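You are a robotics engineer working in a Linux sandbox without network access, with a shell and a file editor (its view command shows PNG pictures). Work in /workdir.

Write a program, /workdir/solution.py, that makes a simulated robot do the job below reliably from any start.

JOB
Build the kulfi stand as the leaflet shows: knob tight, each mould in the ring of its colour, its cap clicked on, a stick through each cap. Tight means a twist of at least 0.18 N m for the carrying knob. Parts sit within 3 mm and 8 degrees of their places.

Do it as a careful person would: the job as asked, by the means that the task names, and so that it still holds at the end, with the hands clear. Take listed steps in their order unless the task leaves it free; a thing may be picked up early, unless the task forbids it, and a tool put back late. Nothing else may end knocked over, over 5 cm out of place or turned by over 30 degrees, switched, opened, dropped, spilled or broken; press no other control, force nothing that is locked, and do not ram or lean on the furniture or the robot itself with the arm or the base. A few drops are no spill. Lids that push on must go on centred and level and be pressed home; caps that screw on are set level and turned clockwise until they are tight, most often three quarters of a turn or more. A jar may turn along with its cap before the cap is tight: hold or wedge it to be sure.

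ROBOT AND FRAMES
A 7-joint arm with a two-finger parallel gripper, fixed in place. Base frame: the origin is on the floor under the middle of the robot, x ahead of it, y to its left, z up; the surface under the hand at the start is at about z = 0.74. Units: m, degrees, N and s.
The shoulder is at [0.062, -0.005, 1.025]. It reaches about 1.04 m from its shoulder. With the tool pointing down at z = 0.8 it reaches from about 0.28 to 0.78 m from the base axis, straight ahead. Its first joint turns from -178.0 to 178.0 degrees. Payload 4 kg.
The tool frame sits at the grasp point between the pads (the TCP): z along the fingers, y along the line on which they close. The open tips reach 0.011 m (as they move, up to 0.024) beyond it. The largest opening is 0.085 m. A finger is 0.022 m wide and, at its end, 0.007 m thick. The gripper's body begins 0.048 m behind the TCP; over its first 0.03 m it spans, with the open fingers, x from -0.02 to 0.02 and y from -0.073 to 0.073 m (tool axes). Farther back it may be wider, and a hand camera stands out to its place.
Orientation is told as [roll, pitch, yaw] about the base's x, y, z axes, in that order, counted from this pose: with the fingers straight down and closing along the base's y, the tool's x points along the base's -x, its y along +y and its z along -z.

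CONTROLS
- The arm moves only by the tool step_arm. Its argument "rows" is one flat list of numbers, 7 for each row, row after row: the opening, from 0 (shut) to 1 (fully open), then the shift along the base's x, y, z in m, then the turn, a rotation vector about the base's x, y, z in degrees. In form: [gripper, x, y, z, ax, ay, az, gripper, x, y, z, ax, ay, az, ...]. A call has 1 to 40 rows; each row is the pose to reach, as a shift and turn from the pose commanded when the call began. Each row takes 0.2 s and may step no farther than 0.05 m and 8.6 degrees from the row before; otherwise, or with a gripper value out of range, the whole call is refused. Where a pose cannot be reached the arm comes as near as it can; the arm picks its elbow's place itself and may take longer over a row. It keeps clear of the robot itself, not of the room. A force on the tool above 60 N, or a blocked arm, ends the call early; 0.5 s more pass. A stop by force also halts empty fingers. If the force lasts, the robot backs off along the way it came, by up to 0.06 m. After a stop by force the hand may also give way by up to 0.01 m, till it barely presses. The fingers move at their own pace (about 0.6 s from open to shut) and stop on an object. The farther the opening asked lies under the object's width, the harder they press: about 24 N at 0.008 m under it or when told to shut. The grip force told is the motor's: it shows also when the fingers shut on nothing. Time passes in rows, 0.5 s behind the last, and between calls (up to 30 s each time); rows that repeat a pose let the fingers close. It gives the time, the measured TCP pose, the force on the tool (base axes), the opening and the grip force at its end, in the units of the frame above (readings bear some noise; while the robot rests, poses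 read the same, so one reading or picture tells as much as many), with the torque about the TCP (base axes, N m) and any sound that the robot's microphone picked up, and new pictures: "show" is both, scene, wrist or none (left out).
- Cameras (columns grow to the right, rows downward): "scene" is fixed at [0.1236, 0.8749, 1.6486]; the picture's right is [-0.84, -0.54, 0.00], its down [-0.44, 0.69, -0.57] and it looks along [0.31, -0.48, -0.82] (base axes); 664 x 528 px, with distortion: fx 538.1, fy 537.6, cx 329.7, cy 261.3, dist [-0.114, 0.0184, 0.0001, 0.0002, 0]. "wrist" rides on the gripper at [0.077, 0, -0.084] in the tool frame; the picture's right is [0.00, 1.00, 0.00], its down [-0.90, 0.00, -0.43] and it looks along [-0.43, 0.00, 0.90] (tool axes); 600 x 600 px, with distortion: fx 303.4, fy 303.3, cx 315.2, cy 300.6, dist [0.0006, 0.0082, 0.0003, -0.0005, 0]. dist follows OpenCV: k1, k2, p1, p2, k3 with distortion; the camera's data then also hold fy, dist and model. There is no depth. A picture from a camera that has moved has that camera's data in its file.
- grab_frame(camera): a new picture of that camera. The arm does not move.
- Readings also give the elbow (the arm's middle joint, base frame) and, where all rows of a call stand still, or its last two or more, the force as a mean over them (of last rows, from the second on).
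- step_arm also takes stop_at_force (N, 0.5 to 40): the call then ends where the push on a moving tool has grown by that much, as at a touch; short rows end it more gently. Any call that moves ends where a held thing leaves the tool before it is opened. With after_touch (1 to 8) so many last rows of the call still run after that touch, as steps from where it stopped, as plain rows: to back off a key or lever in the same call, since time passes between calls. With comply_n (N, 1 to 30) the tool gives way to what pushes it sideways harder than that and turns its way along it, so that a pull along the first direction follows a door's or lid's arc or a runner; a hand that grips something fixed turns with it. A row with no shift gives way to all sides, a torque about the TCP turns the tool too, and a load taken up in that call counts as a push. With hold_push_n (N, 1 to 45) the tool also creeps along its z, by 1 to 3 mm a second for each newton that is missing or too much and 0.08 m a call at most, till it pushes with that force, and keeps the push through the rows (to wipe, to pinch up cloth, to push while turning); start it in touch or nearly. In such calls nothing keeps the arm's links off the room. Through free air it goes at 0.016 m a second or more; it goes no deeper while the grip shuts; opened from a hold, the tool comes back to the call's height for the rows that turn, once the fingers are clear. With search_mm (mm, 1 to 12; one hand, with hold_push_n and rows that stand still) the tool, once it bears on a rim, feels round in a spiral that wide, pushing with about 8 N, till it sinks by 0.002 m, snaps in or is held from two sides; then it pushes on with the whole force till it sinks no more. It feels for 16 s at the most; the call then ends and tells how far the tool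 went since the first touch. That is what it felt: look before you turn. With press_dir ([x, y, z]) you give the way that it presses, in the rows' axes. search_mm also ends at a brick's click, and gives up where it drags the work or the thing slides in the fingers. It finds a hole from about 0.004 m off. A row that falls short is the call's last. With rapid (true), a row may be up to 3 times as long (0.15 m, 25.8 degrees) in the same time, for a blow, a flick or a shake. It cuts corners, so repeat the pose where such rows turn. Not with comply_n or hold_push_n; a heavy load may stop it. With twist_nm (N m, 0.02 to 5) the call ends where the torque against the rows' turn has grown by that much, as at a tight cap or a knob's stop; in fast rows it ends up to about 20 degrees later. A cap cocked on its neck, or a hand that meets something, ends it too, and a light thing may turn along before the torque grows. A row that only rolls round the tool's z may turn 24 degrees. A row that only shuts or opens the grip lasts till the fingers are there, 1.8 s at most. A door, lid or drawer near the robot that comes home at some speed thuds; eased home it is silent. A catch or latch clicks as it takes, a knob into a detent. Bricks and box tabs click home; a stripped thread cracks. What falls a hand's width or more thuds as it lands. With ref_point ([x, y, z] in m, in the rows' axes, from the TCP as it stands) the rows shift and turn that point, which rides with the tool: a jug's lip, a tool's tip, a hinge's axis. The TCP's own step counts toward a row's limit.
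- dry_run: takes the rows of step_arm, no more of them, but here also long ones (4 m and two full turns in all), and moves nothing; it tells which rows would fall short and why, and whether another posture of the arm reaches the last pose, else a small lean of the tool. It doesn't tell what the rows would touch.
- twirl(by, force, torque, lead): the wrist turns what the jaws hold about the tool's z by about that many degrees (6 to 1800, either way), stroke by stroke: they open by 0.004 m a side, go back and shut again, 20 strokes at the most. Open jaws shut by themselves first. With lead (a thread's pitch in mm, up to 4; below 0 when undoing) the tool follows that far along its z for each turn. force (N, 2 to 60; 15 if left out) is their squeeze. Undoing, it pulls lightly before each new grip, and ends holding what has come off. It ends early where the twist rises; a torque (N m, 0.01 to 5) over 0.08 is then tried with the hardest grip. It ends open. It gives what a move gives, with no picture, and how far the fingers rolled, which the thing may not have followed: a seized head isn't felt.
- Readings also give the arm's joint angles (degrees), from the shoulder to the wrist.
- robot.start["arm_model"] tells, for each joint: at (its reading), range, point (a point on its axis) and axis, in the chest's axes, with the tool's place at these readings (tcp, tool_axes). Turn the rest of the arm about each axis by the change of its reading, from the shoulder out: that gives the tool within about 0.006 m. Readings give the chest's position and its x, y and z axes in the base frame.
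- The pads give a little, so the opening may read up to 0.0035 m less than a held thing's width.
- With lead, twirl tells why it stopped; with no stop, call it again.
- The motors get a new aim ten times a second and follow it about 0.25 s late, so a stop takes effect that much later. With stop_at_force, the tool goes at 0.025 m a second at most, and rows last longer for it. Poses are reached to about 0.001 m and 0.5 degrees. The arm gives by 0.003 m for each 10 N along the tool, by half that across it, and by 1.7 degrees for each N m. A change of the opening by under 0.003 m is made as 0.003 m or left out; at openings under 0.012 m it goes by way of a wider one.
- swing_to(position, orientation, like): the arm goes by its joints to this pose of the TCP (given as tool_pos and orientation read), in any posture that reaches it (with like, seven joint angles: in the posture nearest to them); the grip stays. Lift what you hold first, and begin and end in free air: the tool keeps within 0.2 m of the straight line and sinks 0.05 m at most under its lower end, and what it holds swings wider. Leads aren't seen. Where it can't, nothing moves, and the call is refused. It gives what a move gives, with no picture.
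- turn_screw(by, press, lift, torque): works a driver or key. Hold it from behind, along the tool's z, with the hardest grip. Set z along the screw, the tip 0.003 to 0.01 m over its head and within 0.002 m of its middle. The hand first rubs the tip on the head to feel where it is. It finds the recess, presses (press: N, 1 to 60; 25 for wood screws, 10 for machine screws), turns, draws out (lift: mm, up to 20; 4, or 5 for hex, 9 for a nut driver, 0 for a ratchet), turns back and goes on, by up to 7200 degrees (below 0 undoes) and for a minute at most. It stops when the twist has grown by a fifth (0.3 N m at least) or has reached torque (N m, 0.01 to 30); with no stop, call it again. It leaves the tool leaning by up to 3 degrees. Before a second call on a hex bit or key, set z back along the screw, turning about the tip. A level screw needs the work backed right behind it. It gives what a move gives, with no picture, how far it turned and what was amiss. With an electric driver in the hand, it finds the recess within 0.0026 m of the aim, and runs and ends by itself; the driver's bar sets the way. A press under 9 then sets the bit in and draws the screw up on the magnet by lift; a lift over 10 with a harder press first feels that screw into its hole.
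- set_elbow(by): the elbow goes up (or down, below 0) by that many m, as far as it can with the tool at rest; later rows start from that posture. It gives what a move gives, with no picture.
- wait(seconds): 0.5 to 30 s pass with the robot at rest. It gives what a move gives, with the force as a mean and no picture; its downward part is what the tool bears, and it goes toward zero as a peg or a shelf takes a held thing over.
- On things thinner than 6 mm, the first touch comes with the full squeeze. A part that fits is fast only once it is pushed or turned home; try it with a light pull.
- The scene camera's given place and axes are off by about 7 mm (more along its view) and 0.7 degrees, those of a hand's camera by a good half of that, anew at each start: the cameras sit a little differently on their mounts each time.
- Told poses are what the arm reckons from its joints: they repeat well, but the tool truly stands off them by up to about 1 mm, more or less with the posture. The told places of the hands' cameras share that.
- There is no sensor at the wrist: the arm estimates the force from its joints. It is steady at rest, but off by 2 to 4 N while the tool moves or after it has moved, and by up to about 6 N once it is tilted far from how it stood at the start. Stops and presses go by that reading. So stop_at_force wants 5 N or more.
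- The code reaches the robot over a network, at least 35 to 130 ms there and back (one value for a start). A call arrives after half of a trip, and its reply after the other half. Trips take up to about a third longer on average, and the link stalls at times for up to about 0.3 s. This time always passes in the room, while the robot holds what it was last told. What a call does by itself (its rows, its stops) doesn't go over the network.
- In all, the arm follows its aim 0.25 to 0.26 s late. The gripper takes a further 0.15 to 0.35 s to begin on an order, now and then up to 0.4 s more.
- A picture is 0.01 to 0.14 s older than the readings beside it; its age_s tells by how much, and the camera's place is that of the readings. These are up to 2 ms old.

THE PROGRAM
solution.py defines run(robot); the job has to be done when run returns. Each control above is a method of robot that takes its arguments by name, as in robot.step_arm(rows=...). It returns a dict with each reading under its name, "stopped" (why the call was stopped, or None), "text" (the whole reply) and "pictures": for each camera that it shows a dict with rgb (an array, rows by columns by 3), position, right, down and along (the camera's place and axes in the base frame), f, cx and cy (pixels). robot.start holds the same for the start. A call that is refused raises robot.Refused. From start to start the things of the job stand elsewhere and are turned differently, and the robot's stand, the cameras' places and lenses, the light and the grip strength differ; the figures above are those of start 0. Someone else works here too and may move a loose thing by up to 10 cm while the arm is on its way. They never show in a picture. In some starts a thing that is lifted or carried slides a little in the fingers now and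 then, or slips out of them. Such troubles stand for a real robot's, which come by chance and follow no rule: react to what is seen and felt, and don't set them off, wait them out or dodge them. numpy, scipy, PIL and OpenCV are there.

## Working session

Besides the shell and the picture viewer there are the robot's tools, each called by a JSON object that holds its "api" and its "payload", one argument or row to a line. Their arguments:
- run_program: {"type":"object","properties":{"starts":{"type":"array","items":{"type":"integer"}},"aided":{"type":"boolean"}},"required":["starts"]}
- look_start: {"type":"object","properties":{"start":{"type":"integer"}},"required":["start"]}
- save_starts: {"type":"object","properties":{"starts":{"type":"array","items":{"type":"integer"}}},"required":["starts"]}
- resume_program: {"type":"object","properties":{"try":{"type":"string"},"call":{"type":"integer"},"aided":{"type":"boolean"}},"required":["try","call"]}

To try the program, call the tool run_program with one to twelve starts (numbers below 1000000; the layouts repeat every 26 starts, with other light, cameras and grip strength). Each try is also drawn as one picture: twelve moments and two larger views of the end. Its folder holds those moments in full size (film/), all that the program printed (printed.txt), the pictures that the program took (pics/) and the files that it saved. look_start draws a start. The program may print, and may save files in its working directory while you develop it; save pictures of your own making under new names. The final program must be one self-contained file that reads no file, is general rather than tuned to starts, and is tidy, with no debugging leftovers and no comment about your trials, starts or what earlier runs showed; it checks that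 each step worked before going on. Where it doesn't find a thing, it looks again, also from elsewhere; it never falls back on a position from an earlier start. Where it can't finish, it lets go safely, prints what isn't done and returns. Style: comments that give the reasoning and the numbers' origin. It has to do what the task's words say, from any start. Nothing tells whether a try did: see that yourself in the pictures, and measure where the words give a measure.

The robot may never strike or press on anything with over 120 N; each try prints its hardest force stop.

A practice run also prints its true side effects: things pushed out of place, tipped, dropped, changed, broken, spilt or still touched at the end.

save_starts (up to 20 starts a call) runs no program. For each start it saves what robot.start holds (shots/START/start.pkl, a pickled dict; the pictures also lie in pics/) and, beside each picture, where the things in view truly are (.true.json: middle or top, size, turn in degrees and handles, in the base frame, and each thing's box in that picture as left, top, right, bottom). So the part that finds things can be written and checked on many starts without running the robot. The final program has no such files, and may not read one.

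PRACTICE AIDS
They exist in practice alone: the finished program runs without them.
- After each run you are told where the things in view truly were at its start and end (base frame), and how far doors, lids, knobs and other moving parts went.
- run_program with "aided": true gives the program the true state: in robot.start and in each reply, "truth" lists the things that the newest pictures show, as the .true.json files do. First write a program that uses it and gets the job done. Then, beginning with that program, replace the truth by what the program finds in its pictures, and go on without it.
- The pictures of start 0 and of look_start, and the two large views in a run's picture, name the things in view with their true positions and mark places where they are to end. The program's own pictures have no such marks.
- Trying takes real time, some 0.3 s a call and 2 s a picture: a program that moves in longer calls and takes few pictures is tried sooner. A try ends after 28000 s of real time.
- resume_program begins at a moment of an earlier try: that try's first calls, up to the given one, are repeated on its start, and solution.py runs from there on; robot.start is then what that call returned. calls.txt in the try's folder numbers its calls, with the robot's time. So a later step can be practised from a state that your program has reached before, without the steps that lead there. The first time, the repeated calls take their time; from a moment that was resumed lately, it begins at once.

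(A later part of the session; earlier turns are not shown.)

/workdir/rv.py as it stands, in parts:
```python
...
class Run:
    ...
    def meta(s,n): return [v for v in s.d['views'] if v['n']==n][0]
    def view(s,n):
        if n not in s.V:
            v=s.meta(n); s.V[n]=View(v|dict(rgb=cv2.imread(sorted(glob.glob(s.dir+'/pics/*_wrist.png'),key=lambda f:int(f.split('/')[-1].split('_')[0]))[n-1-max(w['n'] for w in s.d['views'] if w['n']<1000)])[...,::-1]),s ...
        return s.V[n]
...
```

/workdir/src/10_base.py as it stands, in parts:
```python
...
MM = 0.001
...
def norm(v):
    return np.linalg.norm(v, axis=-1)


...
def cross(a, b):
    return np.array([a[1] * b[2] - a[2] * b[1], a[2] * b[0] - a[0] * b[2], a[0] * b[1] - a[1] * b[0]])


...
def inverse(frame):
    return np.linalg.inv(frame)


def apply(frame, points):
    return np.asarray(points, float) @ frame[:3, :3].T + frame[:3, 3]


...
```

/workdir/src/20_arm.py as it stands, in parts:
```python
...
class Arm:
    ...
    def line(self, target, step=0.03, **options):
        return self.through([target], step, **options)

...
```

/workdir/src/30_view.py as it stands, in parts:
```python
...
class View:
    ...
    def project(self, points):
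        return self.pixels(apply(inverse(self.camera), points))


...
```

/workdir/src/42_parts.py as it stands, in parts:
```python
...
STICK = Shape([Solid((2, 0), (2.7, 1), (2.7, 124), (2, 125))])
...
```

```bash
cd /workdir; export OMP_NUM_THREADS=1 OPENBLAS_NUM_THREADS=1; cat src/50_fit.py; python rv.py 024_start52 136 137 138 139 141 143
```

```text
# ---------------------------------------------------------------- fitting shapes to pictures

CHANCE = 0.25  # share of a shape's edges that clutter meets by chance


class Match:
    """Edge points of a thing at a pose, each paired with the picture's best edge within reach pixels across it."""

    def __init__(self, view, frame, local, across, reach):
        self.view, self.local, self.pixels = view, local, view.project(apply(frame, local))
        self.scale = view.focal[0] / norm(frame[:3, 3] - view.eye)
        along = unit(np.cross(across, local - apply(inverse(frame), view.eye)))
        tangents = unit(view.project(apply(frame, local + 1e-4 * along)) - self.pixels)
        self.normals = tangents[:, ::-1] * [1, -1]
        outwards = view.project(apply(frame, local + 1e-4 * across)) - self.pixels
        self.normals *= np.sign((outwards * self.normals).sum(1))[:, None]

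        steps = np.arange(-reach - 1, reach + 1.1, 0.5)
        spots = (self.pixels[:, None, None] + steps[None, :, None, None] * self.normals[:, None, None]
                 + np.array([-1.2, 0, 1.2])[None, None, :, None] * tangents[:, None, None])
        profile = sample(smooth(view), spots).mean(2)
        slope = norm(profile[:, :-2] - profile[:, 2:])
        before, peak, after = slope[:, :-2], slope[:, 1:-1], slope[:, 2:]
        merit = np.sqrt(peak) * np.exp(-(steps[2:-2] / reach) ** 2) * (peak >= before) * (peak > after)
        best = np.arange(len(local)), merit.argmax(1)
        bend = np.minimum(before - 2 * peak + after, -1e-6)
        self.offsets = steps[2:-2][best[1]] + np.clip(0.25 * (before - after) / bend, -0.5, 0.5)[best]
        # Grain makes slopes of about 3 grey levels a pixel; from 10 on an edge counts fully.
        self.weights = np.clip((peak[best] - 3) / 7, 0, 1) * (merit[best] > 0)

    @classmethod
    def of_part(cls, part, view, reach, blockers=()):
        local, across = part.shape.edges(apply(inverse(part.pose), view.eye))
        seen = in_sight(view, apply(part.pose, local), blockers)
        match = cls(view, part.pose, local[seen], across[seen], reach)
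        match.share = seen.mean()
        return match

    def misses(self, frame):
        """In pixels, were the part at that pose."""
        moved = self.view.project(apply(frame, self.local)) - self.pixels
        return np.nan_to_num((moved * self.normals).sum(1) - self.offsets)

    def trust(self, frame, reach):
        """Weights for the misses: edges are good to 0.3 px, but a view counts as 25 separate edges at most."""
        weights = self.weights / (1 + (self.misses(frame) / (0.35 * reach)) ** 2) ** 2
        return np.sqrt(weights / max(1, weights.sum() / 25)) / 0.3

    def support(self, slack=0.8):
        """How well each edge is met. From close by, the shapes' own errors of some 0.3 mm add to the slack."""
        return self.weights * np.exp(-0.5 * self.offsets ** 2 / (slack ** 2 + (0.3 * MM * self.scale) ** 2))

    def hits(self, frames, slack):
        """For many poses at once: about how many of the edges would be met within slack pixels."""
        some = slice(None, None, len(self.local) // 120 + 1)
        points = self.local[some] @ frames[:, :3, :3].swapaxes(1, 2) + frames[:, None, :3, 3]
        ways = np.round(np.nan_to_num(heading(self.normals[some].T)) * EDGE_WAYS / 180).astype(int) % EDGE_WAYS
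        off = edge_gaps(self.view)[(ways, *cells(self.view.rgb, self.view.project(points)))] / 4
        return np.maximum(1 - (off / slack) ** 2, 0).sum(1) * some.step


def cast_about(merit):
    """The six values of best merit, up to about 2.5 off: random guesses, ever closer round the best so far."""
    rng, best = np.random.default_rng(0), np.zeros((10, 6))
    for size, slack in ((1.1, 5), (0.45, 3.5), (0.2, 2.5), (0.1, 2)):
        guesses = np.vstack([best, np.repeat(best, 70, axis=0) + rng.normal(0, size, (700, 6))])
        best = guesses[np.argsort(-merit(guesses, slack) * np.exp(-0.01 * norm(guesses) ** 2))[:10]]
    return best[0]


def gauss_newton(misses, weights, values, rounds=2):
    """Reweighted least squares on values that are scaled to be about 1 off at most."""
    for _ in range(rounds):
        here, scale = misses(values), weights(values)
        slopes = np.array([misses(values + 1e-3 * step) - here for step in np.eye(len(values))]) * scale / 1e-3
        values = values - np.linalg.solve(slopes @ slopes.T + np.eye(len(values)), slopes @ (here * scale) + values)
    return values


class Fit:
    """Moves a part, with any riders that are fixed to it, until the edges lie on those of the views.

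    spread: how far off it may be, in mm along and degrees about the axes (the base's, if none are given).
    With wide, the nearest edges need not be the right ones, and the whole spread is searched first.
    """

    def __init__(self, part, views, spread, blockers=(), axes=None, pivot=None, riders=(), wide=False):
        anchor = pose(part.middle if pivot is None else pivot, axes)
        spread, values = np.array(spread, float), np.zeros(7)
        group = [part, *riders]

        def motion(x):
            return anchor @ small_pose(x[:6] * spread) @ inverse(anchor)

        def match(reach):
            moved = [one.at(motion(values) @ one.pose) for one in group]
            return [(one, Match.of_part(now, view, reach, [*blockers, *(other for other in moved if other is not now)]))
                    for one, now in zip(group, moved) for view in views]

        def misses(x):  # the last value lets all outlines grow a little, as blur and bloom make them
            move = motion(x)
            return np.concatenate([found.misses(move @ one.pose) + 0.2 * x[6] for one, found in pairs])

        def merit(guesses, slack):
            motions = np.array([motion(guess) for guess in guesses])
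            return sum(found.hits(motions @ one.pose, slack) for one, found in pairs)

        if wide:
            pairs = match(2)
            values[:6] = cast_about(merit)
        for reach in (3, 2, 1.5):
            pairs = match(reach)
            values = gauss_newton(
                misses, lambda x: np.concatenate([found.trust(motion(x) @ one.pose, reach) for one, found in pairs]),
                values)
        self.change = values[:6] * spread
        self.pose = motion(values) @ part.pose
        if not part.shape.keyed:  # a spin about its own axis does not show, so none is made up
            self.pose[:3, :3] = shortest_turn(part.pose[:3, 2], self.pose[:3, 2]) @ part.pose[:3, :3]
        self.part, self.motion = part.at(self.pose), self.pose @ inverse(part.pose)
        self.matches = [found for _, found in match(2)]
        self.seen, self.support = self.evidence(views)

    def evidence(self, views):
        """How much these views show, in whole views of one part, and what share of those edges is met."""
        matches = [found for found in self.matches if found.view in views]
        support = np.concatenate([found.support() for found in matches])
        return sum(found.share for found in matches), support.sum() / (len(support) + 3)


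def track(part, views, usual, unusual, blockers=(), **how):
    """The fit within the usual spread, unless one within the unusual is clearly better: the more so, the less is seen."""
    near, far = Fit(part, views, usual, blockers, **how), Fit(part, views, unusual, blockers, wide=True, **how)
    near.other, far.other = far, near
    return far if far.support > near.support + 0.08 / np.clip(near.seen, 0.1, 0.8) else near


def colour_slopes(view, points):
    """Along a line of points: the change of each colour per pixel, and the steps in pixels."""
    pixels = view.project(points)
    steps = np.gradient(pixels, axis=0)
    return (sample(smooth(view), pixels + unit(steps)) - sample(smooth(view), pixels - unit(steps))) / 2, steps


def peaks(values):
    return values == ndimage.maximum_filter1d(values, 15)


def stick_slide(stick, view):
    """How far a held stick has slid along itself. Between the pads it is dark, up to where its upper end shows.

    The end's face may be lit or not, which moves its edge by 5 mm: a slide that is shorter is not told.
    """
    far_side = -unit(((view.eye - stick.middle) @ stick.pose[:3, :3]) * [1, 1, 0])
    slides = np.arange(-22, 4, 0.1) * MM
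    slopes = colour_slopes(view, apply(stick.pose, STICK.radius * far_side + (STICK.height + slides[:, None]) * Z))[0]
    rise = slopes.max(1)
    ends = slides[peaks(rise) & (rise > max(8, 0.4 * rise.max()))]
    return ends[0] if len(ends) and norm(slopes[slides > -5 * MM]).max() < 10 else 0.0


def stick_swivel(stick, view, pivot):
    """How far a held stick has swivelled about the line on which the pads close.

    That leaves it on the same line in the picture, so its tip is looked for along that line: at an edge, with
    flanks and an even colour all the way from the fingertips up to it.
    """
    hinge, sight = view.tool[:3, 1], view.eye - stick.pose[:3, 3]
    radius, height = STICK.solids[0].profile[1]
    tip = apply(stick.pose, radius * unit((sight @ stick.pose[:3, :3]) * [1, 1, 0]) + height * Z)
    if angle_between(sight, stick.pose[:3, 2]) > 58 or not in_sight(view, tip[None])[0]:
        return 0.0
    end_on = angle_between(tip - pivot, pivot - view.eye)
    angles = np.arange(-min(end_on, 22), 22, 0.1) * np.sign(cross(hinge, tip - pivot) @ sight)  # from the fingers outwards
    tips = np.array([pivot + turn(hinge, angle) @ (tip - pivot) for angle in angles])
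    slope, steps = map(norm, colour_slopes(view, tips))
    flanks = np.mean([Match(view, np.eye(4), tips + radius * side, 0 * tips + side, 2).support(1.3)
                      for side in (hinge, -hinge)], axis=0)
    likeness = np.cumsum((flanks - 0.4 - 0.12 * np.maximum(slope - 3, 0)) * steps * in_sight(view, tips + 5 * MM * hinge))
    way = np.cumsum(steps)
    merit = np.interp(way - 3, way, likeness) + 2.5 * np.sqrt(np.minimum(slope, 25))  # an edge's blur is 3 px wide
    return angles[np.argmax(np.where(peaks(slope), merit - 0.2 * np.abs(angles), -np.inf))]
```

View /workdir/v/a.png

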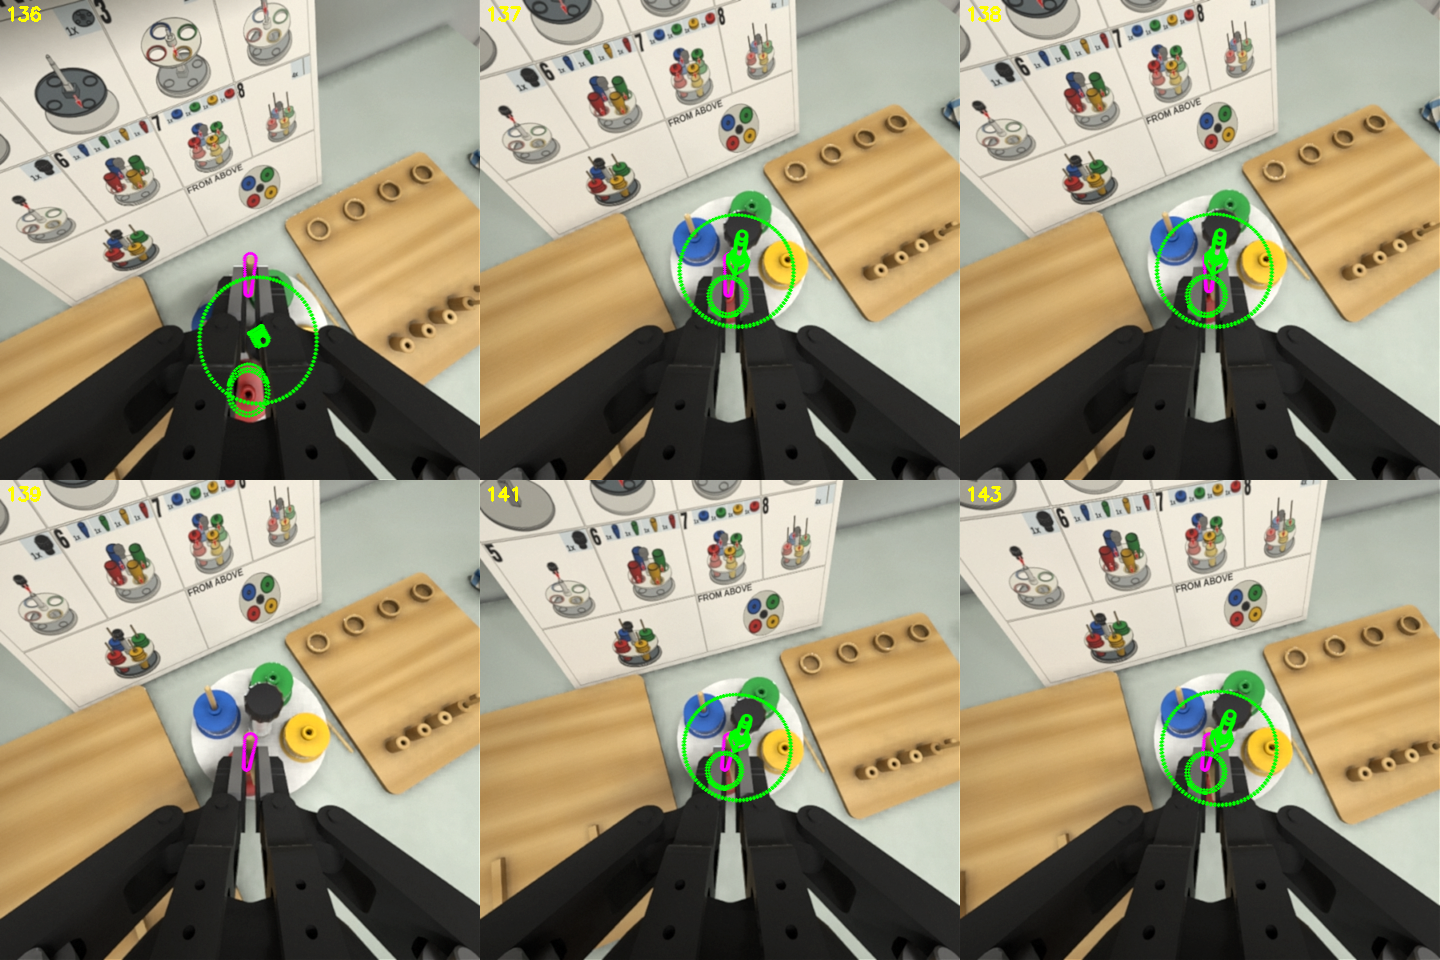

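```bash
cd /workdir; export OMP_NUM_THREADS=1 OPENBLAS_NUM_THREADS=1; cat t41.py; python t41.py 2>&1 | cut -c1-200 | tail -70
```

```text
import pickle,glob,sys,re,numpy as np
N={'knob':'carrying knob','stick':'bamboo stick'}
tot=0
for d in sorted(glob.glob('runs/0*_start*')):
    try: D=pickle.load(open(d+'/dev.pkl','rb')); L=open(d+'/log.txt').read().split('\n')
    except Exception as e: continue
    tot+=1
    cur=None;out=[];drop=-99
    for i,l in enumerate(L):
        if '==' in l: cur=l.split('== ')[1].split(' final')[0].split(' REST')[0]
        if ' closed ' in l: t0=float(l.split()[0])
        if 'left the tool' in l and ' call ' in l and not any('DROP' in x or 'not in the fingers' in x for x in L[max(i-2,0):i+3]):
            c=int(re.search(r'call (\d+)',l)[1]); nm=N.get(cur.split()[0],cur.replace('cap','mould cap'))
            T=[t for v in D['views'] if v.get('call',0)>c for t in v.get('truth') or [] if t['name']==nm and (nm!='bamboo stick' or t['tilt']>10)][:1]
            nxt=[x for x in L[i:] if '==' in x][:4]
            out.append(f"{cur[:12]} -> {T and (T[0]['centre'][2],T[0]['tilt'])} then "+' '.join(re.search(r'(final|REST) cost \S+',x)[0].replace(' cost ','') for x in nxt if cur[:6] in x))
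    if out: print(d[5:],' | '.join(out))
print(tot)
009_start0 drip dish -> [] then 
009_start4 drip dish -> [] then 
010_start0 knob -> (0.883, 0) then final0.9 final1.0 final1.0 final1.0
010_start1 drip dish -> (0.759, 0) then  | knob -> (0.909, 8) then final1.0 final1.0 final1.0 final1.0
013_start0 knob -> (0.882, 0) then final1.0 | blue mould -> (0.761, 91) then REST4.6 REST4.6 REST4.6 REST4.6
013_start4 knob -> (0.887, 4) then 
015_start12 knob -> (0.876, 0) then  | knob -> (0.876, 0) then  | green cap -> (0.75, 0) then final2.6
015_start4 drip dish -> (0.759, 0) then final4.9 | spacer tube -> (0.771, 0) then final2.0 | stick for th -> (0.753, 90) then finalinf finalinf finalinf final0.6
018_start1 holder plate -> (0.767, 5) then final1.8
018_start25 knob -> (0.756, 180) then REST9.0 REST2.9 final0.9
018_start4 stick for th -> (0.751, 97) then final6.1
018_start6 red mould -> (0.771, 91) then final3.8 final1.0 | red mould -> (0.786, 0) then final1.0
019_start29 holder plate -> (0.763, 10) then final2.1 final2.1 final1.7
019_start37 red cap -> (0.76, 180) then REST9.6 REST4.0 REST9.1
019_start41 spacer tube -> (0.758, 90) then final4.6 final4.6 final4.6 final4.6 | green cap -> (0.707, 108) then  | yellow cap -> (0.76, 0) then final2.4
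020_start63 green cap -> (0.75, 175) then finalinf REST10.3 REST4.1
024_start52 red cap -> (0.828, 180) then REST10.2 final2.4 final2.4 | stick for th -> (0.743, 90) then final4.2 REST7.7 finalinf finalinf
024_start53 green mould -> (0.758, 77) then final2.6 | stick for th -> (0.748, 95) then final5.2 final0.5 final0.4
024_start55 stick for th -> (0.743, 90) then final3.9 final3.9 final0.4
57
```

```bash
cd /workdir; export OMP_NUM_THREADS=1 OPENBLAS_NUM_THREADS=1; for n in 55 59 65; do echo "#### $n"; grep -nE "DROP|SETBACK|==|around|find|left the" runs/024_start$n/log.txt | tail -n +18 | sed 's/  */ /g;s/ F \[.*//' | cut -c1-140 | awk '{k=$0; gsub(/[-0-9.:\[\] ]/,"",k); c[k]++; if (c[k]<=2) print}' ; done
```

```text
#### 55
18: 69.8 find red cap [0.42 0.78 1. 5. ] [ 157. -580. 760.] err [-0.1 -0.2 0.4] tilt 0.0/0 pic 10
19: 69.8 find stand [0.48 0.72 1. 4.32] [ 306. -594. 807.] err [-0.2 -0.6 1. ] tilt 0.0/0 pic 10
20: 69.8 find stick for the blue cap [0.26 0.75 1. 3.57] [ 52. -480. 812.] err [-0.1 -0.2 0.2] tilt 0.1/0 pic 10
21: 69.8 find stick for the green cap [0.25 0.73 1. 2.87] [ 87. -480. 812.] err [ 0.2 -0.3 0.2] tilt 0.3/0 pic 10
22: 69.8 find stick for the yellow cap [0.24 0.73 1. 2.84] [ 157. -481. 812.] err [ 0.1 -0.6 0.4] tilt 0.3/0 pic 10
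23: 69.8 find stick for the red cap [0.23 0.79 1. 2.5 ] [ 122. -480. 812.] err [ 0.2 -0.4 0.5] tilt 0.3/0 pic 10
24: 69.8 find spacer tube [0.42 0.69 0.99 5.99] [ 114. -518. 772.] err [-0.1 -0.3 0.9] tilt 0.0/0 pic 10
25: 161.2 find knob [0.15 0.59 0.69 3.64] [ 67. -430. 769.] err [2.6 5.6 2.9] tilt 61.0/0 pic 20
27: 161.2 == drip dish final cost 3.3 slant 30 w 28/42 tcp [ 0. 7. 32.] call 52
33: 193.3 SETBACK the drip dish has slid in the fingers
44: 217.3 == holder plate final cost 2.2 slant 4 w 26/40 tcp [-1. -0. 31.] call 74
59: 261.6 == spacer tube final cost 1.9 slant -8 w 18/32 tcp [ 1. 0. 40.] call 93
65: 289.7 DROP spacer tube [ 0.3 -0.59 0.94]
66: 289.7 SETBACK dev drop
67: 294.4 around spacer tube
68: 309.8 find spacer tube [0.18 0.45 0.05 4. ] [ 194. -752. 760.] err [ -53.1 -169.5 -61. ] tilt 17.0/4 pic 38
73: 309.8 == spacer tube final cost 1.8 slant 0 w 18/32 tcp [ 0. 0. 38.] call 116
88: 375.0 == knob REST cost 4.0 slant 68 w 33/47 tcp [-13. 0. 28.] call 133
91: 392.0 SETBACK something has been moved
92: 392.0 around knob
93: 407.5 find knob [0.32 0.72 0.77 4. ] [ 64. -437. 766.] err [ 0.2 -0.7 -0.4] tilt 0.0/0 pic 49
94: 407.5 == knob final cost 1.3 slant 4 w 33/47 tcp [-1. 0. 36.] call 148
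101: 430.2 DROP knob [ 0.21 -0.55 0.94]
102: 430.2 SETBACK dev drop
103: 434.7 around knob
105: 447.8 == knob final cost inf call 170
106: 447.8 SETBACK there is no way to grip the knob
109: 466.4 == knob final cost inf call 179
110: 466.4 SETBACK there is no way to grip the knob
137: 589.6 == blue mould final cost 1.2 slant 0 w 41/55 tcp [ 0. 0. 83.] call 242
151: 637.3 == green mould final cost 1.5 slant 8 w 41/55 tcp [-0. 0. 84.] call 260
165: 686.4 == red mould final cost 1.0 slant 0 w 41/55 tcp [ 0. 0. 83.] call 279
179: 730.0 == yellow mould final cost 1.0 slant 0 w 41/55 tcp [ 0. 0. 83.] call 297
193: 771.5 == blue cap final cost 2.4 slant 0 w 15/29 tcp [ 0. 0. 37.] call 315
211: 816.3 == green cap final cost 2.4 slant 0 w 15/29 tcp [ 0. 0. 37.] call 342
229: 859.6 == red cap final cost 2.4 slant 0 w 15/29 tcp [ 0. 0. 37.] call 369
247: 898.0 == yellow cap final cost 2.4 slant 0 w 15/29 tcp [ 0. 0. 37.] call 392
265: 939.0 == stick for the blue cap final cost 0.7 slant 4 w 5/19 tcp [ -1. 0. 121.] call 414
270: 963.3 DROP stick for the blue cap [ 0.31 -0.63 0.99]
272: 968.0 around stick for the blue cap
273: 981.3 find stick for the blue cap [0.54 0.83 1. 3.91] [ 327. -640. 832.] err [ 0.1 -0.3 0.5] tilt 90.0/90 pic 133
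274: 981.3 == stick for the blue cap REST cost 8.0 slant 98 w 5/19 tcp [-24. 0. 108.] call 437
282:1019.2 == stick for the blue cap final cost 3.8 slant 45 w 5/19 tcp [-22. 0. 120.] call 452
297:1062.2 == stick for the green cap final cost 0.5 slant 0 w 5/19 tcp [ 0. 0. 120.] call 472
303:1087.9 SETBACK the stick for the green cap has slid in the fingers
315:1109.8 == stick for the red cap final cost 0.5 slant 0 w 5/19 tcp [ 0. 0. 120.] call 493
321:1133.1 DROP stick for the red cap [ 0.31 -0.56 1.02]
323:1137.8 around stick for the red cap
324:1151.7 find stick for the red cap [0.52 0.83 1. 3.77] [ 363. -413. 743.] err [ 1.3 -0.3 0.5] tilt 90.0/90 pic 154
325:1151.7 == stick for the red cap final cost 4.0 slant 45 w 5/19 tcp [-22. 0. 120.] call 516
331:1181.4 call 527 heard: thud|stopped in row 5: the held thing left the tool
333:1181.4 SETBACK the arm stopped short (stopped in row 5: the held thing left the tool; the commanded pose is now the measured one)
334:1185.1 around stick for the red cap
342:1229.2 call 549 stopped in row 5: the held thing left the tool
343:1230.3 SETBACK the stick for the red cap is not in the fingers
353:1291.0 SETBACK the stick for the red cap has slid in the fingers
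356:1296.7 SETBACK the stick for the red cap has slid in the fingers
368:1319.0 == stick for the yellow cap final cost 0.4 slant 0 w 5/19 tcp [ 0. 0. 120.] call 592
413:1459.9 == stick for the green cap final cost 0.6 slant 0 w 5/19 tcp [ 0. 0. 133.] call 664
441:1533.9 == stick for the yellow cap final cost 0.6 slant 0 w 5/19 tcp [ 0. 0. 133.] call 698
#### 59
18: 68.0 find red cap [0.42 0.81 1. 5.3 ] [634. 160. 760.] err [-0.2 0.1 0.1] tilt 0.0/0 pic 10
19: 68.0 find stand [0.48 0.73 1. 4.25] [676. 309. 806.] err [0.5 0.5 0.2] tilt 0.0/0 pic 10
20: 68.0 find stick for the blue cap [0.3 0.79 1. 3.43] [580. 52. 812.] err [0. 0.1 0.4] tilt 0.1/0 pic 10
21: 68.0 find stick for the green cap [0.29 0.84 1. 2.69] [580. 87. 812.] err [-0.1 0.3 0.2] tilt 0.2/0 pic 10
22: 68.0 find stick for the yellow cap [0.29 0.79 1. 3.33] [580. 157. 812.] err [-0. 0.2 0.4] tilt 0.1/0 pic 10
23: 68.0 find stick for the red cap [0.21 0.78 1. 2.29] [580. 122. 812.] err [-0.1 0.1 0.3] tilt 0.5/0 pic 10
24: 68.0 find spacer tube [0.42 0.71 0.99 5.35] [698. 187. 772.] err [-0.1 0.1 0.6] tilt 0.0/0 pic 10
26: 68.0 == drip dish final cost 3.7 slant 38 w 28/42 tcp [-9. 0. 31.] call 26
40: 140.9 == holder plate final cost 2.1 slant 8 w 26/40 tcp [ 0. -0. 31.] call 43
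56: 185.8 == spacer tube final cost 1.7 slant 4 w 18/32 tcp [-1. 0. 39.] call 64
69: 231.9 == knob final cost 1.0 slant 4 w 33/47 tcp [-1. 0. 36.] call 83
96: 477.7 == blue mould final cost 1.8 slant 8 w 41/55 tcp [-0. 0. 84.] call 173
110: 522.2 == green mould final cost 1.9 slant 16 w 41/55 tcp [-1. 0. 84.] call 192
123: 568.0 == red mould final cost 1.2 slant 4 w 41/55 tcp [-1. 0. 83.] call 212
136: 619.8 == yellow mould final cost 1.4 slant 8 w 41/55 tcp [-0. 0. 84.] call 232
149: 667.2 == blue cap final cost 2.9 slant 8 w 15/29 tcp [ 1. 0. 38.] call 252
167: 711.0 == green cap final cost 2.7 slant 4 w 15/29 tcp [ 0. 0. 38.] call 277
184: 754.2 == red cap final cost 2.6 slant 0 w 15/29 tcp [ 0. 0. 37.] call 301
190: 774.3 DROP red cap [0.64 0.35 0.95]
191: 774.3 SETBACK dev drop
192: 778.5 around red cap
193: 791.1 find red cap [0.53 0.81 0.99 3.88] [615. 311. 815.] err [-0.3 -0.4 0.7] tilt 155.4/156 pic 66
194: 791.1 == red cap REST cost 10.8 slant 105 w 48/62 tcp [-16. 0. -9.] call 324
201: 841.9 around red cap
203: 859.5 == red cap final cost 2.4 slant 0 w 15/29 tcp [ 0. 0. 37.] call 348
221: 905.5 == yellow cap final cost 2.4 slant 0 w 15/29 tcp [ 0. 0. 37.] call 375
227: 929.4 DROP yellow cap [0.68 0.15 0.95]
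228: 929.4 SETBACK dev drop
229: 933.4 around yellow cap
230: 946.1 find yellow cap [0.45 0.86 1. 4. ] [692. 96. 760.] err [-0.6 0.5 -0.2] tilt 0.0/0 pic 84
231: 946.1 == yellow cap final cost 2.4 slant 0 w 15/29 tcp [ 0. 0. 37.] call 398
249: 988.8 == stick for the blue cap final cost 1.3 slant 12 w 5/19 tcp [ -2. 0. 122.] call 421
255:1013.2 DROP stick for the blue cap [0.66 0.19 1.03]
257:1018.0 around stick for the blue cap
258:1033.5 find stick for the blue cap [0.32 0.74 0.99 3.4 ] [676. 206. 752.] err [1.9 0.8 1. ] tilt 97.2/98 pic 95
259:1033.5 == stick for the blue cap REST cost 9.0 slant 98 w 5/19 tcp [-24. 0. 111.] call 444
263:1075.2 SETBACK the stick for the blue cap is not in the fingers
264:1079.0 around stick for the blue cap
266:1098.5 == stick for the blue cap REST cost 8.6 slant -90 w 5/19 tcp [ 21. 0. 112.] call 465
282:1180.3 == stick for the green cap final cost 1.2 slant 8 w 5/19 tcp [ -1. 0. 135.] call 499
298:1218.7 == stick for the red cap final cost 0.6 slant 4 w 5/19 tcp [ -1. 0. 121.] call 516
304:1239.5 DROP stick for the red cap [0.61 0.19 1.02]
306:1244.1 around stick for the red cap
308:1258.9 find stick for the red cap [0.35 0.51 1. 4. ] [666. 172. 754.] err [0.2 0.3 1.3] tilt 90.0/90 pic 118
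309:1258.9 == stick for the red cap REST cost 6.7 slant 90 w 5/19 tcp [-23. 0. 62.] call 539
316:1298.1 == stick for the red cap final cost 3.8 slant 45 w 5/19 tcp [-22. 0. 120.] call 556
332:1344.9 == stick for the yellow cap final cost 0.4 slant 0 w 5/19 tcp [ 0. 0. 120.] call 575
347:1383.1 == stick for the blue cap final cost 4.3 slant 52 w 5/19 tcp [-21. 0. 126.] call 592
352:1402.6 SETBACK the stick for the blue cap is not in the fingers
356:1426.2 == stick for the blue cap final cost inf call 614
357:1426.2 SETBACK there is no way to grip the stick for the blue cap
361:1446.8 == stick for the blue cap final cost inf call 623
362:1446.8 SETBACK there is no way to grip the stick for the blue cap
408:1636.6 == stick for the green cap final cost 1.4 slant 12 w 5/19 tcp [ -1. 0. 135.] call 705
436:1715.9 == stick for the yellow cap final cost 0.6 slant 0 w 5/19 tcp [ 0. 0. 133.] call 739
#### 65
18: 69.3 find red cap [0.42 0.76 1. 5.48] [680. 58. 761.] err [0.1 1.1 0.6] tilt 0.0/0 pic 10
19: 69.3 find stand [0.49 0.72 0.99 4.06] [664. 217. 807.] err [0.1 0.6 0.8] tilt 0.0/0 pic 10
20: 69.3 find stick for the blue cap [0.33 0.74 1. 2.47] [580. 58. 813.] err [0.3 0.8 0.6] tilt 0.2/0 pic 10
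21: 69.3 find stick for the green cap [0.32 0.81 1. 2.87] [580. -12. 812.] err [ 0.2 0.9 -0.3] tilt 0.4/0 pic 10
22: 69.3 find stick for the yellow cap [0.31 0.76 1. 3.26] [580. -47. 813.] err [0.5 0.8 0.9] tilt 0.2/0 pic 10
23: 69.3 find stick for the red cap [0.23 0.76 1. 2.43] [580. 23. 812.] err [0.1 0.8 0.4] tilt 0.4/0 pic 10
24: 69.3 find spacer tube [0.42 0.73 0.99 6. ] [613. -13. 772.] err [0.2 1. 1.2] tilt 0.0/0 pic 10
26: 69.3 == drip dish final cost 3.3 slant 30 w 28/42 tcp [-7. 0. 32.] call 27
46: 148.4 == holder plate final cost 1.9 slant 0 w 26/40 tcp [ 0. 0. 31.] call 47
67: 200.2 == spacer tube final cost 2.1 slant -12 w 18/32 tcp [ 2. 0. 40.] call 69
81: 247.7 == knob final cost 1.5 slant 0 w 33/47 tcp [ 0. 0. 36.] call 87
87: 275.4 DROP knob [0.59 0.09 0.94]
88: 275.4 SETBACK dev drop
90: 279.8 around knob
91: 687.4 == blue mould final cost 1.2 slant 4 w 41/55 tcp [-1. 0. 83.] call 274
106: 747.6 == green mould final cost 1.7 slant 16 w 41/55 tcp [-1. 0. 84.] call 291
120: 794.8 == red mould final cost 1.5 slant 8 w 41/55 tcp [-0. 0. 84.] call 310
134: 836.7 == yellow mould final cost 1.2 slant 4 w 41/55 tcp [-1. 0. 83.] call 328
148: 878.1 == blue cap final cost 2.4 slant 0 w 15/29 tcp [ 0. 0. 37.] call 346
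166: 919.6 == green cap final cost 2.4 slant 0 w 15/29 tcp [ 0. 0. 37.] call 370
183: 958.6 == red cap final cost 2.4 slant 0 w 15/29 tcp [ 0. 0. 37.] call 394
188: 977.0 DROP red cap [0.63 0.26 0.94]
189: 977.0 SETBACK dev drop
190: 981.0 around red cap
191:1060.4 find red cap [0.43 0.78 1. 6. ] [634. -12. 760.] err [-0.1 0.9 0.3] tilt 0.0/0 pic 145
192:1116.9 == red cap final cost 2.6 slant 0 w 15/29 tcp [ 0. 0. 37.] call 473
196:1143.0 SETBACK the red cap is not in the fingers
197:1147.6 around red cap
217:1214.3 == yellow cap final cost 2.4 slant 0 w 15/29 tcp [ 0. 0. 37.] call 516
223:1236.7 DROP yellow cap [0.66 0.1 0.89]
225:1240.8 around yellow cap
226:1254.5 find yellow cap [0.44 0.83 0.99 4. ] [684. 19. 761.] err [0.4 1.1 0.5] tilt 0.0/0 pic 175
227:1254.5 == yellow cap final cost 2.4 slant 0 w 15/29 tcp [ 0. 0. 37.] call 540
245:1297.5 == stick for the blue cap final cost 0.7 slant 4 w 5/19 tcp [ -1. 0. 121.] call 565
251:1323.1 SETBACK the stick for the blue cap has slid in the fingers
263:1346.9 == stick for the green cap final cost 0.5 slant 0 w 5/19 tcp [ 0. 0. 120.] call 586
269:1374.0 DROP stick for the green cap [0.67 0.12 0.99]
271:1378.6 around stick for the green cap
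272:1392.1 find stick for the green cap [0.34 0.75 0.99 3.4 ] [709. 130. 743.] err [ 0.6 1.7 -0.5] tilt 90.0/90 pic 193
273:1392.1 == stick for the green cap final cost inf call 609
274:1392.1 SETBACK there is no way to grip the stick for the green cap
275:1392.1 around stick for the green cap
277:1416.1 == stick for the green cap final cost inf call 618
278:1416.1 SETBACK there is no way to grip the stick for the green cap
285:1459.6 == stick for the red cap final cost 0.4 slant 0 w 5/19 tcp [ 0. 0. 120.] call 636
300:1501.3 == stick for the yellow cap final cost 0.4 slant 0 w 5/19 tcp [ 0. 0. 120.] call 653
330:1615.8 find knob [0.11 0.55 0.35 1.43] [838. 296. 786.] err [723.9 284.9 629.7] tilt 75.3/180 pic 231
348:1926.0 == stick for the blue cap final cost 0.9 slant 4 w 5/19 tcp [ -1. 0. 121.] call 840
369:2012.8 find knob [0.12 0.55 0.38 1.4 ] [837. 295. 788.] err [723.2 284.3 631.5] tilt 78.3/180 pic 300
380:2055.9 == stick for the red cap final cost 0.6 slant 0 w 5/19 tcp [ 0. 0. 133.] call 895
394:2097.7 == stick for the yellow cap final cost 0.6 slant 0 w 5/19 tcp [ 0. 0. 133.] call 912
```

```bash
cd /workdir; export OMP_NUM_THREADS=1 OPENBLAS_NUM_THREADS=1; cat src/46_maps.py; cat > t51.py <<'E'
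from rv import *
ims=[]
for run in sorted(glob.glob('runs/024_start*')):
    R=Run(run[5:])
    for kind,n,name,T in R.d['snaps']:
        if kind=='held' and 'stick' in name:
            v=R.view(n); H=inverse(v.tool)@T; sl=np.degrees(np.arctan2(-H[0,2],-H[2,2]))
            if -75<sl<-25:
                t=min([t for t in R.meta(n)['truth'] if 'stick' in t['name']],key=lambda t:norm(t['centre']-apply(T,STICK.middle)))
                e=(apply(inverse(v.tool),t['centre'])-apply(H,STICK.middle)); e=e@cross(Y,H[:3,2])/MM
                c=v.project(apply(v.tool,[0,0,.018])); k=3
                M=np.array([[k,0,45-k*c[0]],[0,k,70-k*c[1]]]); im=cv2.warpAffine(v.rgb[...,::-1].copy(),M,(90,340),flags=cv2.INTER_CUBIC)
                im=(255*(im/255.)**.7).astype(np.uint8)
                q=v.project(T[:3,3])*k+M[:,2]; cv2.line(im,(0,int(q[1])),(18,int(q[1])),(255,0,255),1)
                cv2.putText(im,f'{run[-2:]}/{n}',(2,12),0,.45,(0,255,255),1); cv2.putText(im,f'{sl:.0f} {e:.1f}',(2,332),0,.45,(0,255,255),1); ims.append(im)
print(len(ims))
ims+= [0*ims[0]]*(-len(ims)%17)
cv2.imwrite('v/a.png',np.vstack([np.hstack(ims[i:i+17]) for i in range(0,len(ims),17)]))
E
python t51.py
```

```text
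# ---------------------------------------------------------------- maps made from a picture

# Hue (degrees), saturation and value of each paint, once the table's grey has been scaled to 1.
PAINTS = {"red": ((-15, 18), (0.3, 2), (0.1, 9)), "green": ((95, 150), (0.24, 2), (0.08, 9)),
          "blue": ((205, 245), (0.3, 2), (0.1, 9)), "yellow": ((30, 62), (0.25, 2), (0.15, 9)),
          "wood": ((22, 50), (0.24, 0.72), (0.3, 9)), "slate": ((195, 232), (0.11, 0.3), (0.25, 1.1)),
          "black": ((-60, 300), (0, 0.4), (0, 0.5)), "grey": ((-60, 300), (0, 0.2), (0.5, 9))}
EDGE_WAYS = 8  # directions that edges are sorted into


def cached(make):
    """Keeps a map that is made from a view with that view."""
    def lookup(view, *arguments):
        key = (make.__name__, *arguments)
        if key not in view.maps:
            view.maps[key] = make(view, *arguments)
        return view.maps[key]
    return lookup


@cached
def smooth(view):
    return cv2.GaussianBlur(view.rgb.astype(np.float32), (0, 0), 0.6)


@cached
def open_sight(view):
    """1 where the picture is not covered by the hand."""
    free = np.zeros(view.rgb.shape[:2], np.uint8)
    free[1:-1, 1:-1] = 1
    if view.mount is not None:
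        free[500:] = 0  # the palm
        hand = hand_at(view.width)
        for corners in hand.corners[:hand.fingers]:
            local = apply(inverse(view.mount.true), corners)
            pixels = local[:, :2] / np.maximum(local[:, 2:], 5 * MM) * view.focal + view.centre
            cv2.fillConvexPoly(free, cv2.convexHull(pixels.astype(np.int32)), 0)
    return cv2.erode(blanked(free, view, view.masked), np.ones((11, 11), np.uint8))


def blanked(mask, view, parts):
    mask = mask.copy()
    for part, solid in ((part, solid) for part in parts for solid in part.shape.solids):
        outline = view.project(apply(part.pose, solid.surface))
        outline = outline[np.isfinite(outline).all(1)]
        if len(outline):
            cv2.fillConvexPoly(mask, cv2.convexHull(outline.astype(np.int32)), 0)
    return mask


def in_sight(view, points, blockers=()):
    """Which points the view shows, past the hand and past the given parts."""
    seen = sample(open_sight(view), view.project(points)) > 0
    eye, middle = view.eye, points.mean(0)
    spread = norm(points - middle).max()
    for other in [*blockers, *view.hidden_by]:
        share = np.clip((other.middle - eye) @ (middle - eye) / norm(middle - eye) ** 2, 0, 1)
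        if seen.any() and norm(eye + share * (middle - eye) - other.middle) < spread + other.shape.bound:
            back = inverse(other.pose)
            seen &= other.shape.crossing(apply(back, eye), apply(back, points), 0.5 * MM) > 0.985
    return seen


def table_grey(views):
    """The table's colour: it is the greenest of the large grey things."""
    pixels = np.vstack([cv2.blur(view.rgb.astype(float), (7, 7))[::4, ::4].reshape(-1, 3) for view in views])
    greys = pixels[(np.ptp(pixels, axis=1) < 0.22 * pixels.max(1)) & (pixels.max(1) > 70)]
    tints = greys / greys[:, 1:2]
    table = np.argsort(tints @ [0.7, 0, 0.3])[:len(greys) * 3 // 10]
    return np.median(greys[table, 1]) * np.median(tints[table], axis=0)


def balanced(view):
    """The picture, scaled so that the table is 1 in each colour."""
    return smooth(view) / np.float32(table_grey([view]) if view.mount is None else view.mount.grey)


@cached
def hues(view):
    hsv = cv2.cvtColor(balanced(view) * np.float32([0.98, 1.05, 1.03]), cv2.COLOR_RGB2HSV)  # its tint put back
    hsv[..., 0] = (hsv[..., 0] + 60) % 360 - 60
    return hsv


@cached
def edge_ways(view):
    """For each pixel on an edge, the direction across it in steps of 180 / EDGE_WAYS degrees; elsewhere NaN."""
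    soft = cv2.GaussianBlur(smooth(view), (0, 0), 0.6)
    dx, dy = cv2.Sobel(soft, cv2.CV_32F, 1, 0), cv2.Sobel(soft, cv2.CV_32F, 0, 1)
    edges = cv2.Canny(dx.astype(np.int16), dy.astype(np.int16), 20, 36, L2gradient=True) > 0
    double = np.arctan2(2 * (dx * dy).sum(2), (dx * dx - dy * dy).sum(2))
    return np.where(edges, double * EDGE_WAYS / (2 * np.pi), np.nan).astype(np.float16)


@cached
def edge_gaps(view):
    """For each direction, the distance to the nearest edge of that direction, in quarter pixels."""
    ways = edge_ways(view).astype(np.float32)
    return np.array([np.minimum(4 * gaps(np.abs(wrap(ways - way, EDGE_WAYS)) < 0.9), 255)
                     for way in range(EDGE_WAYS)], np.uint8)


def gaps(mask):
    return np.minimum(cv2.distanceTransform(np.uint8(~mask), cv2.DIST_L2, 5), 120)


def painted(view, paint):
    if paint == "edge":
        return np.isfinite(edge_ways(view))
    hsv = hues(view)
    mask = cv2.inRange(hsv, *np.array(PAINTS[paint], float).T) > 0
    if paint == "yellow":  # wood is duller and redder; glare dulls the yellow, but leaves its hue
        mask &= hsv[..., 1] + 0.04 * (hsv[..., 0] - 34) > 0.78
    return cv2.medianBlur(np.uint8(mask), 3) > 0


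@cached
def paint_gaps(view, paint):
    """Pixels to the nearest of that paint; within it, less than zero by the way to its border."""
    mask = painted(view, paint)
    return np.int8(np.round(gaps(mask) - gaps(~mask)))
44
```

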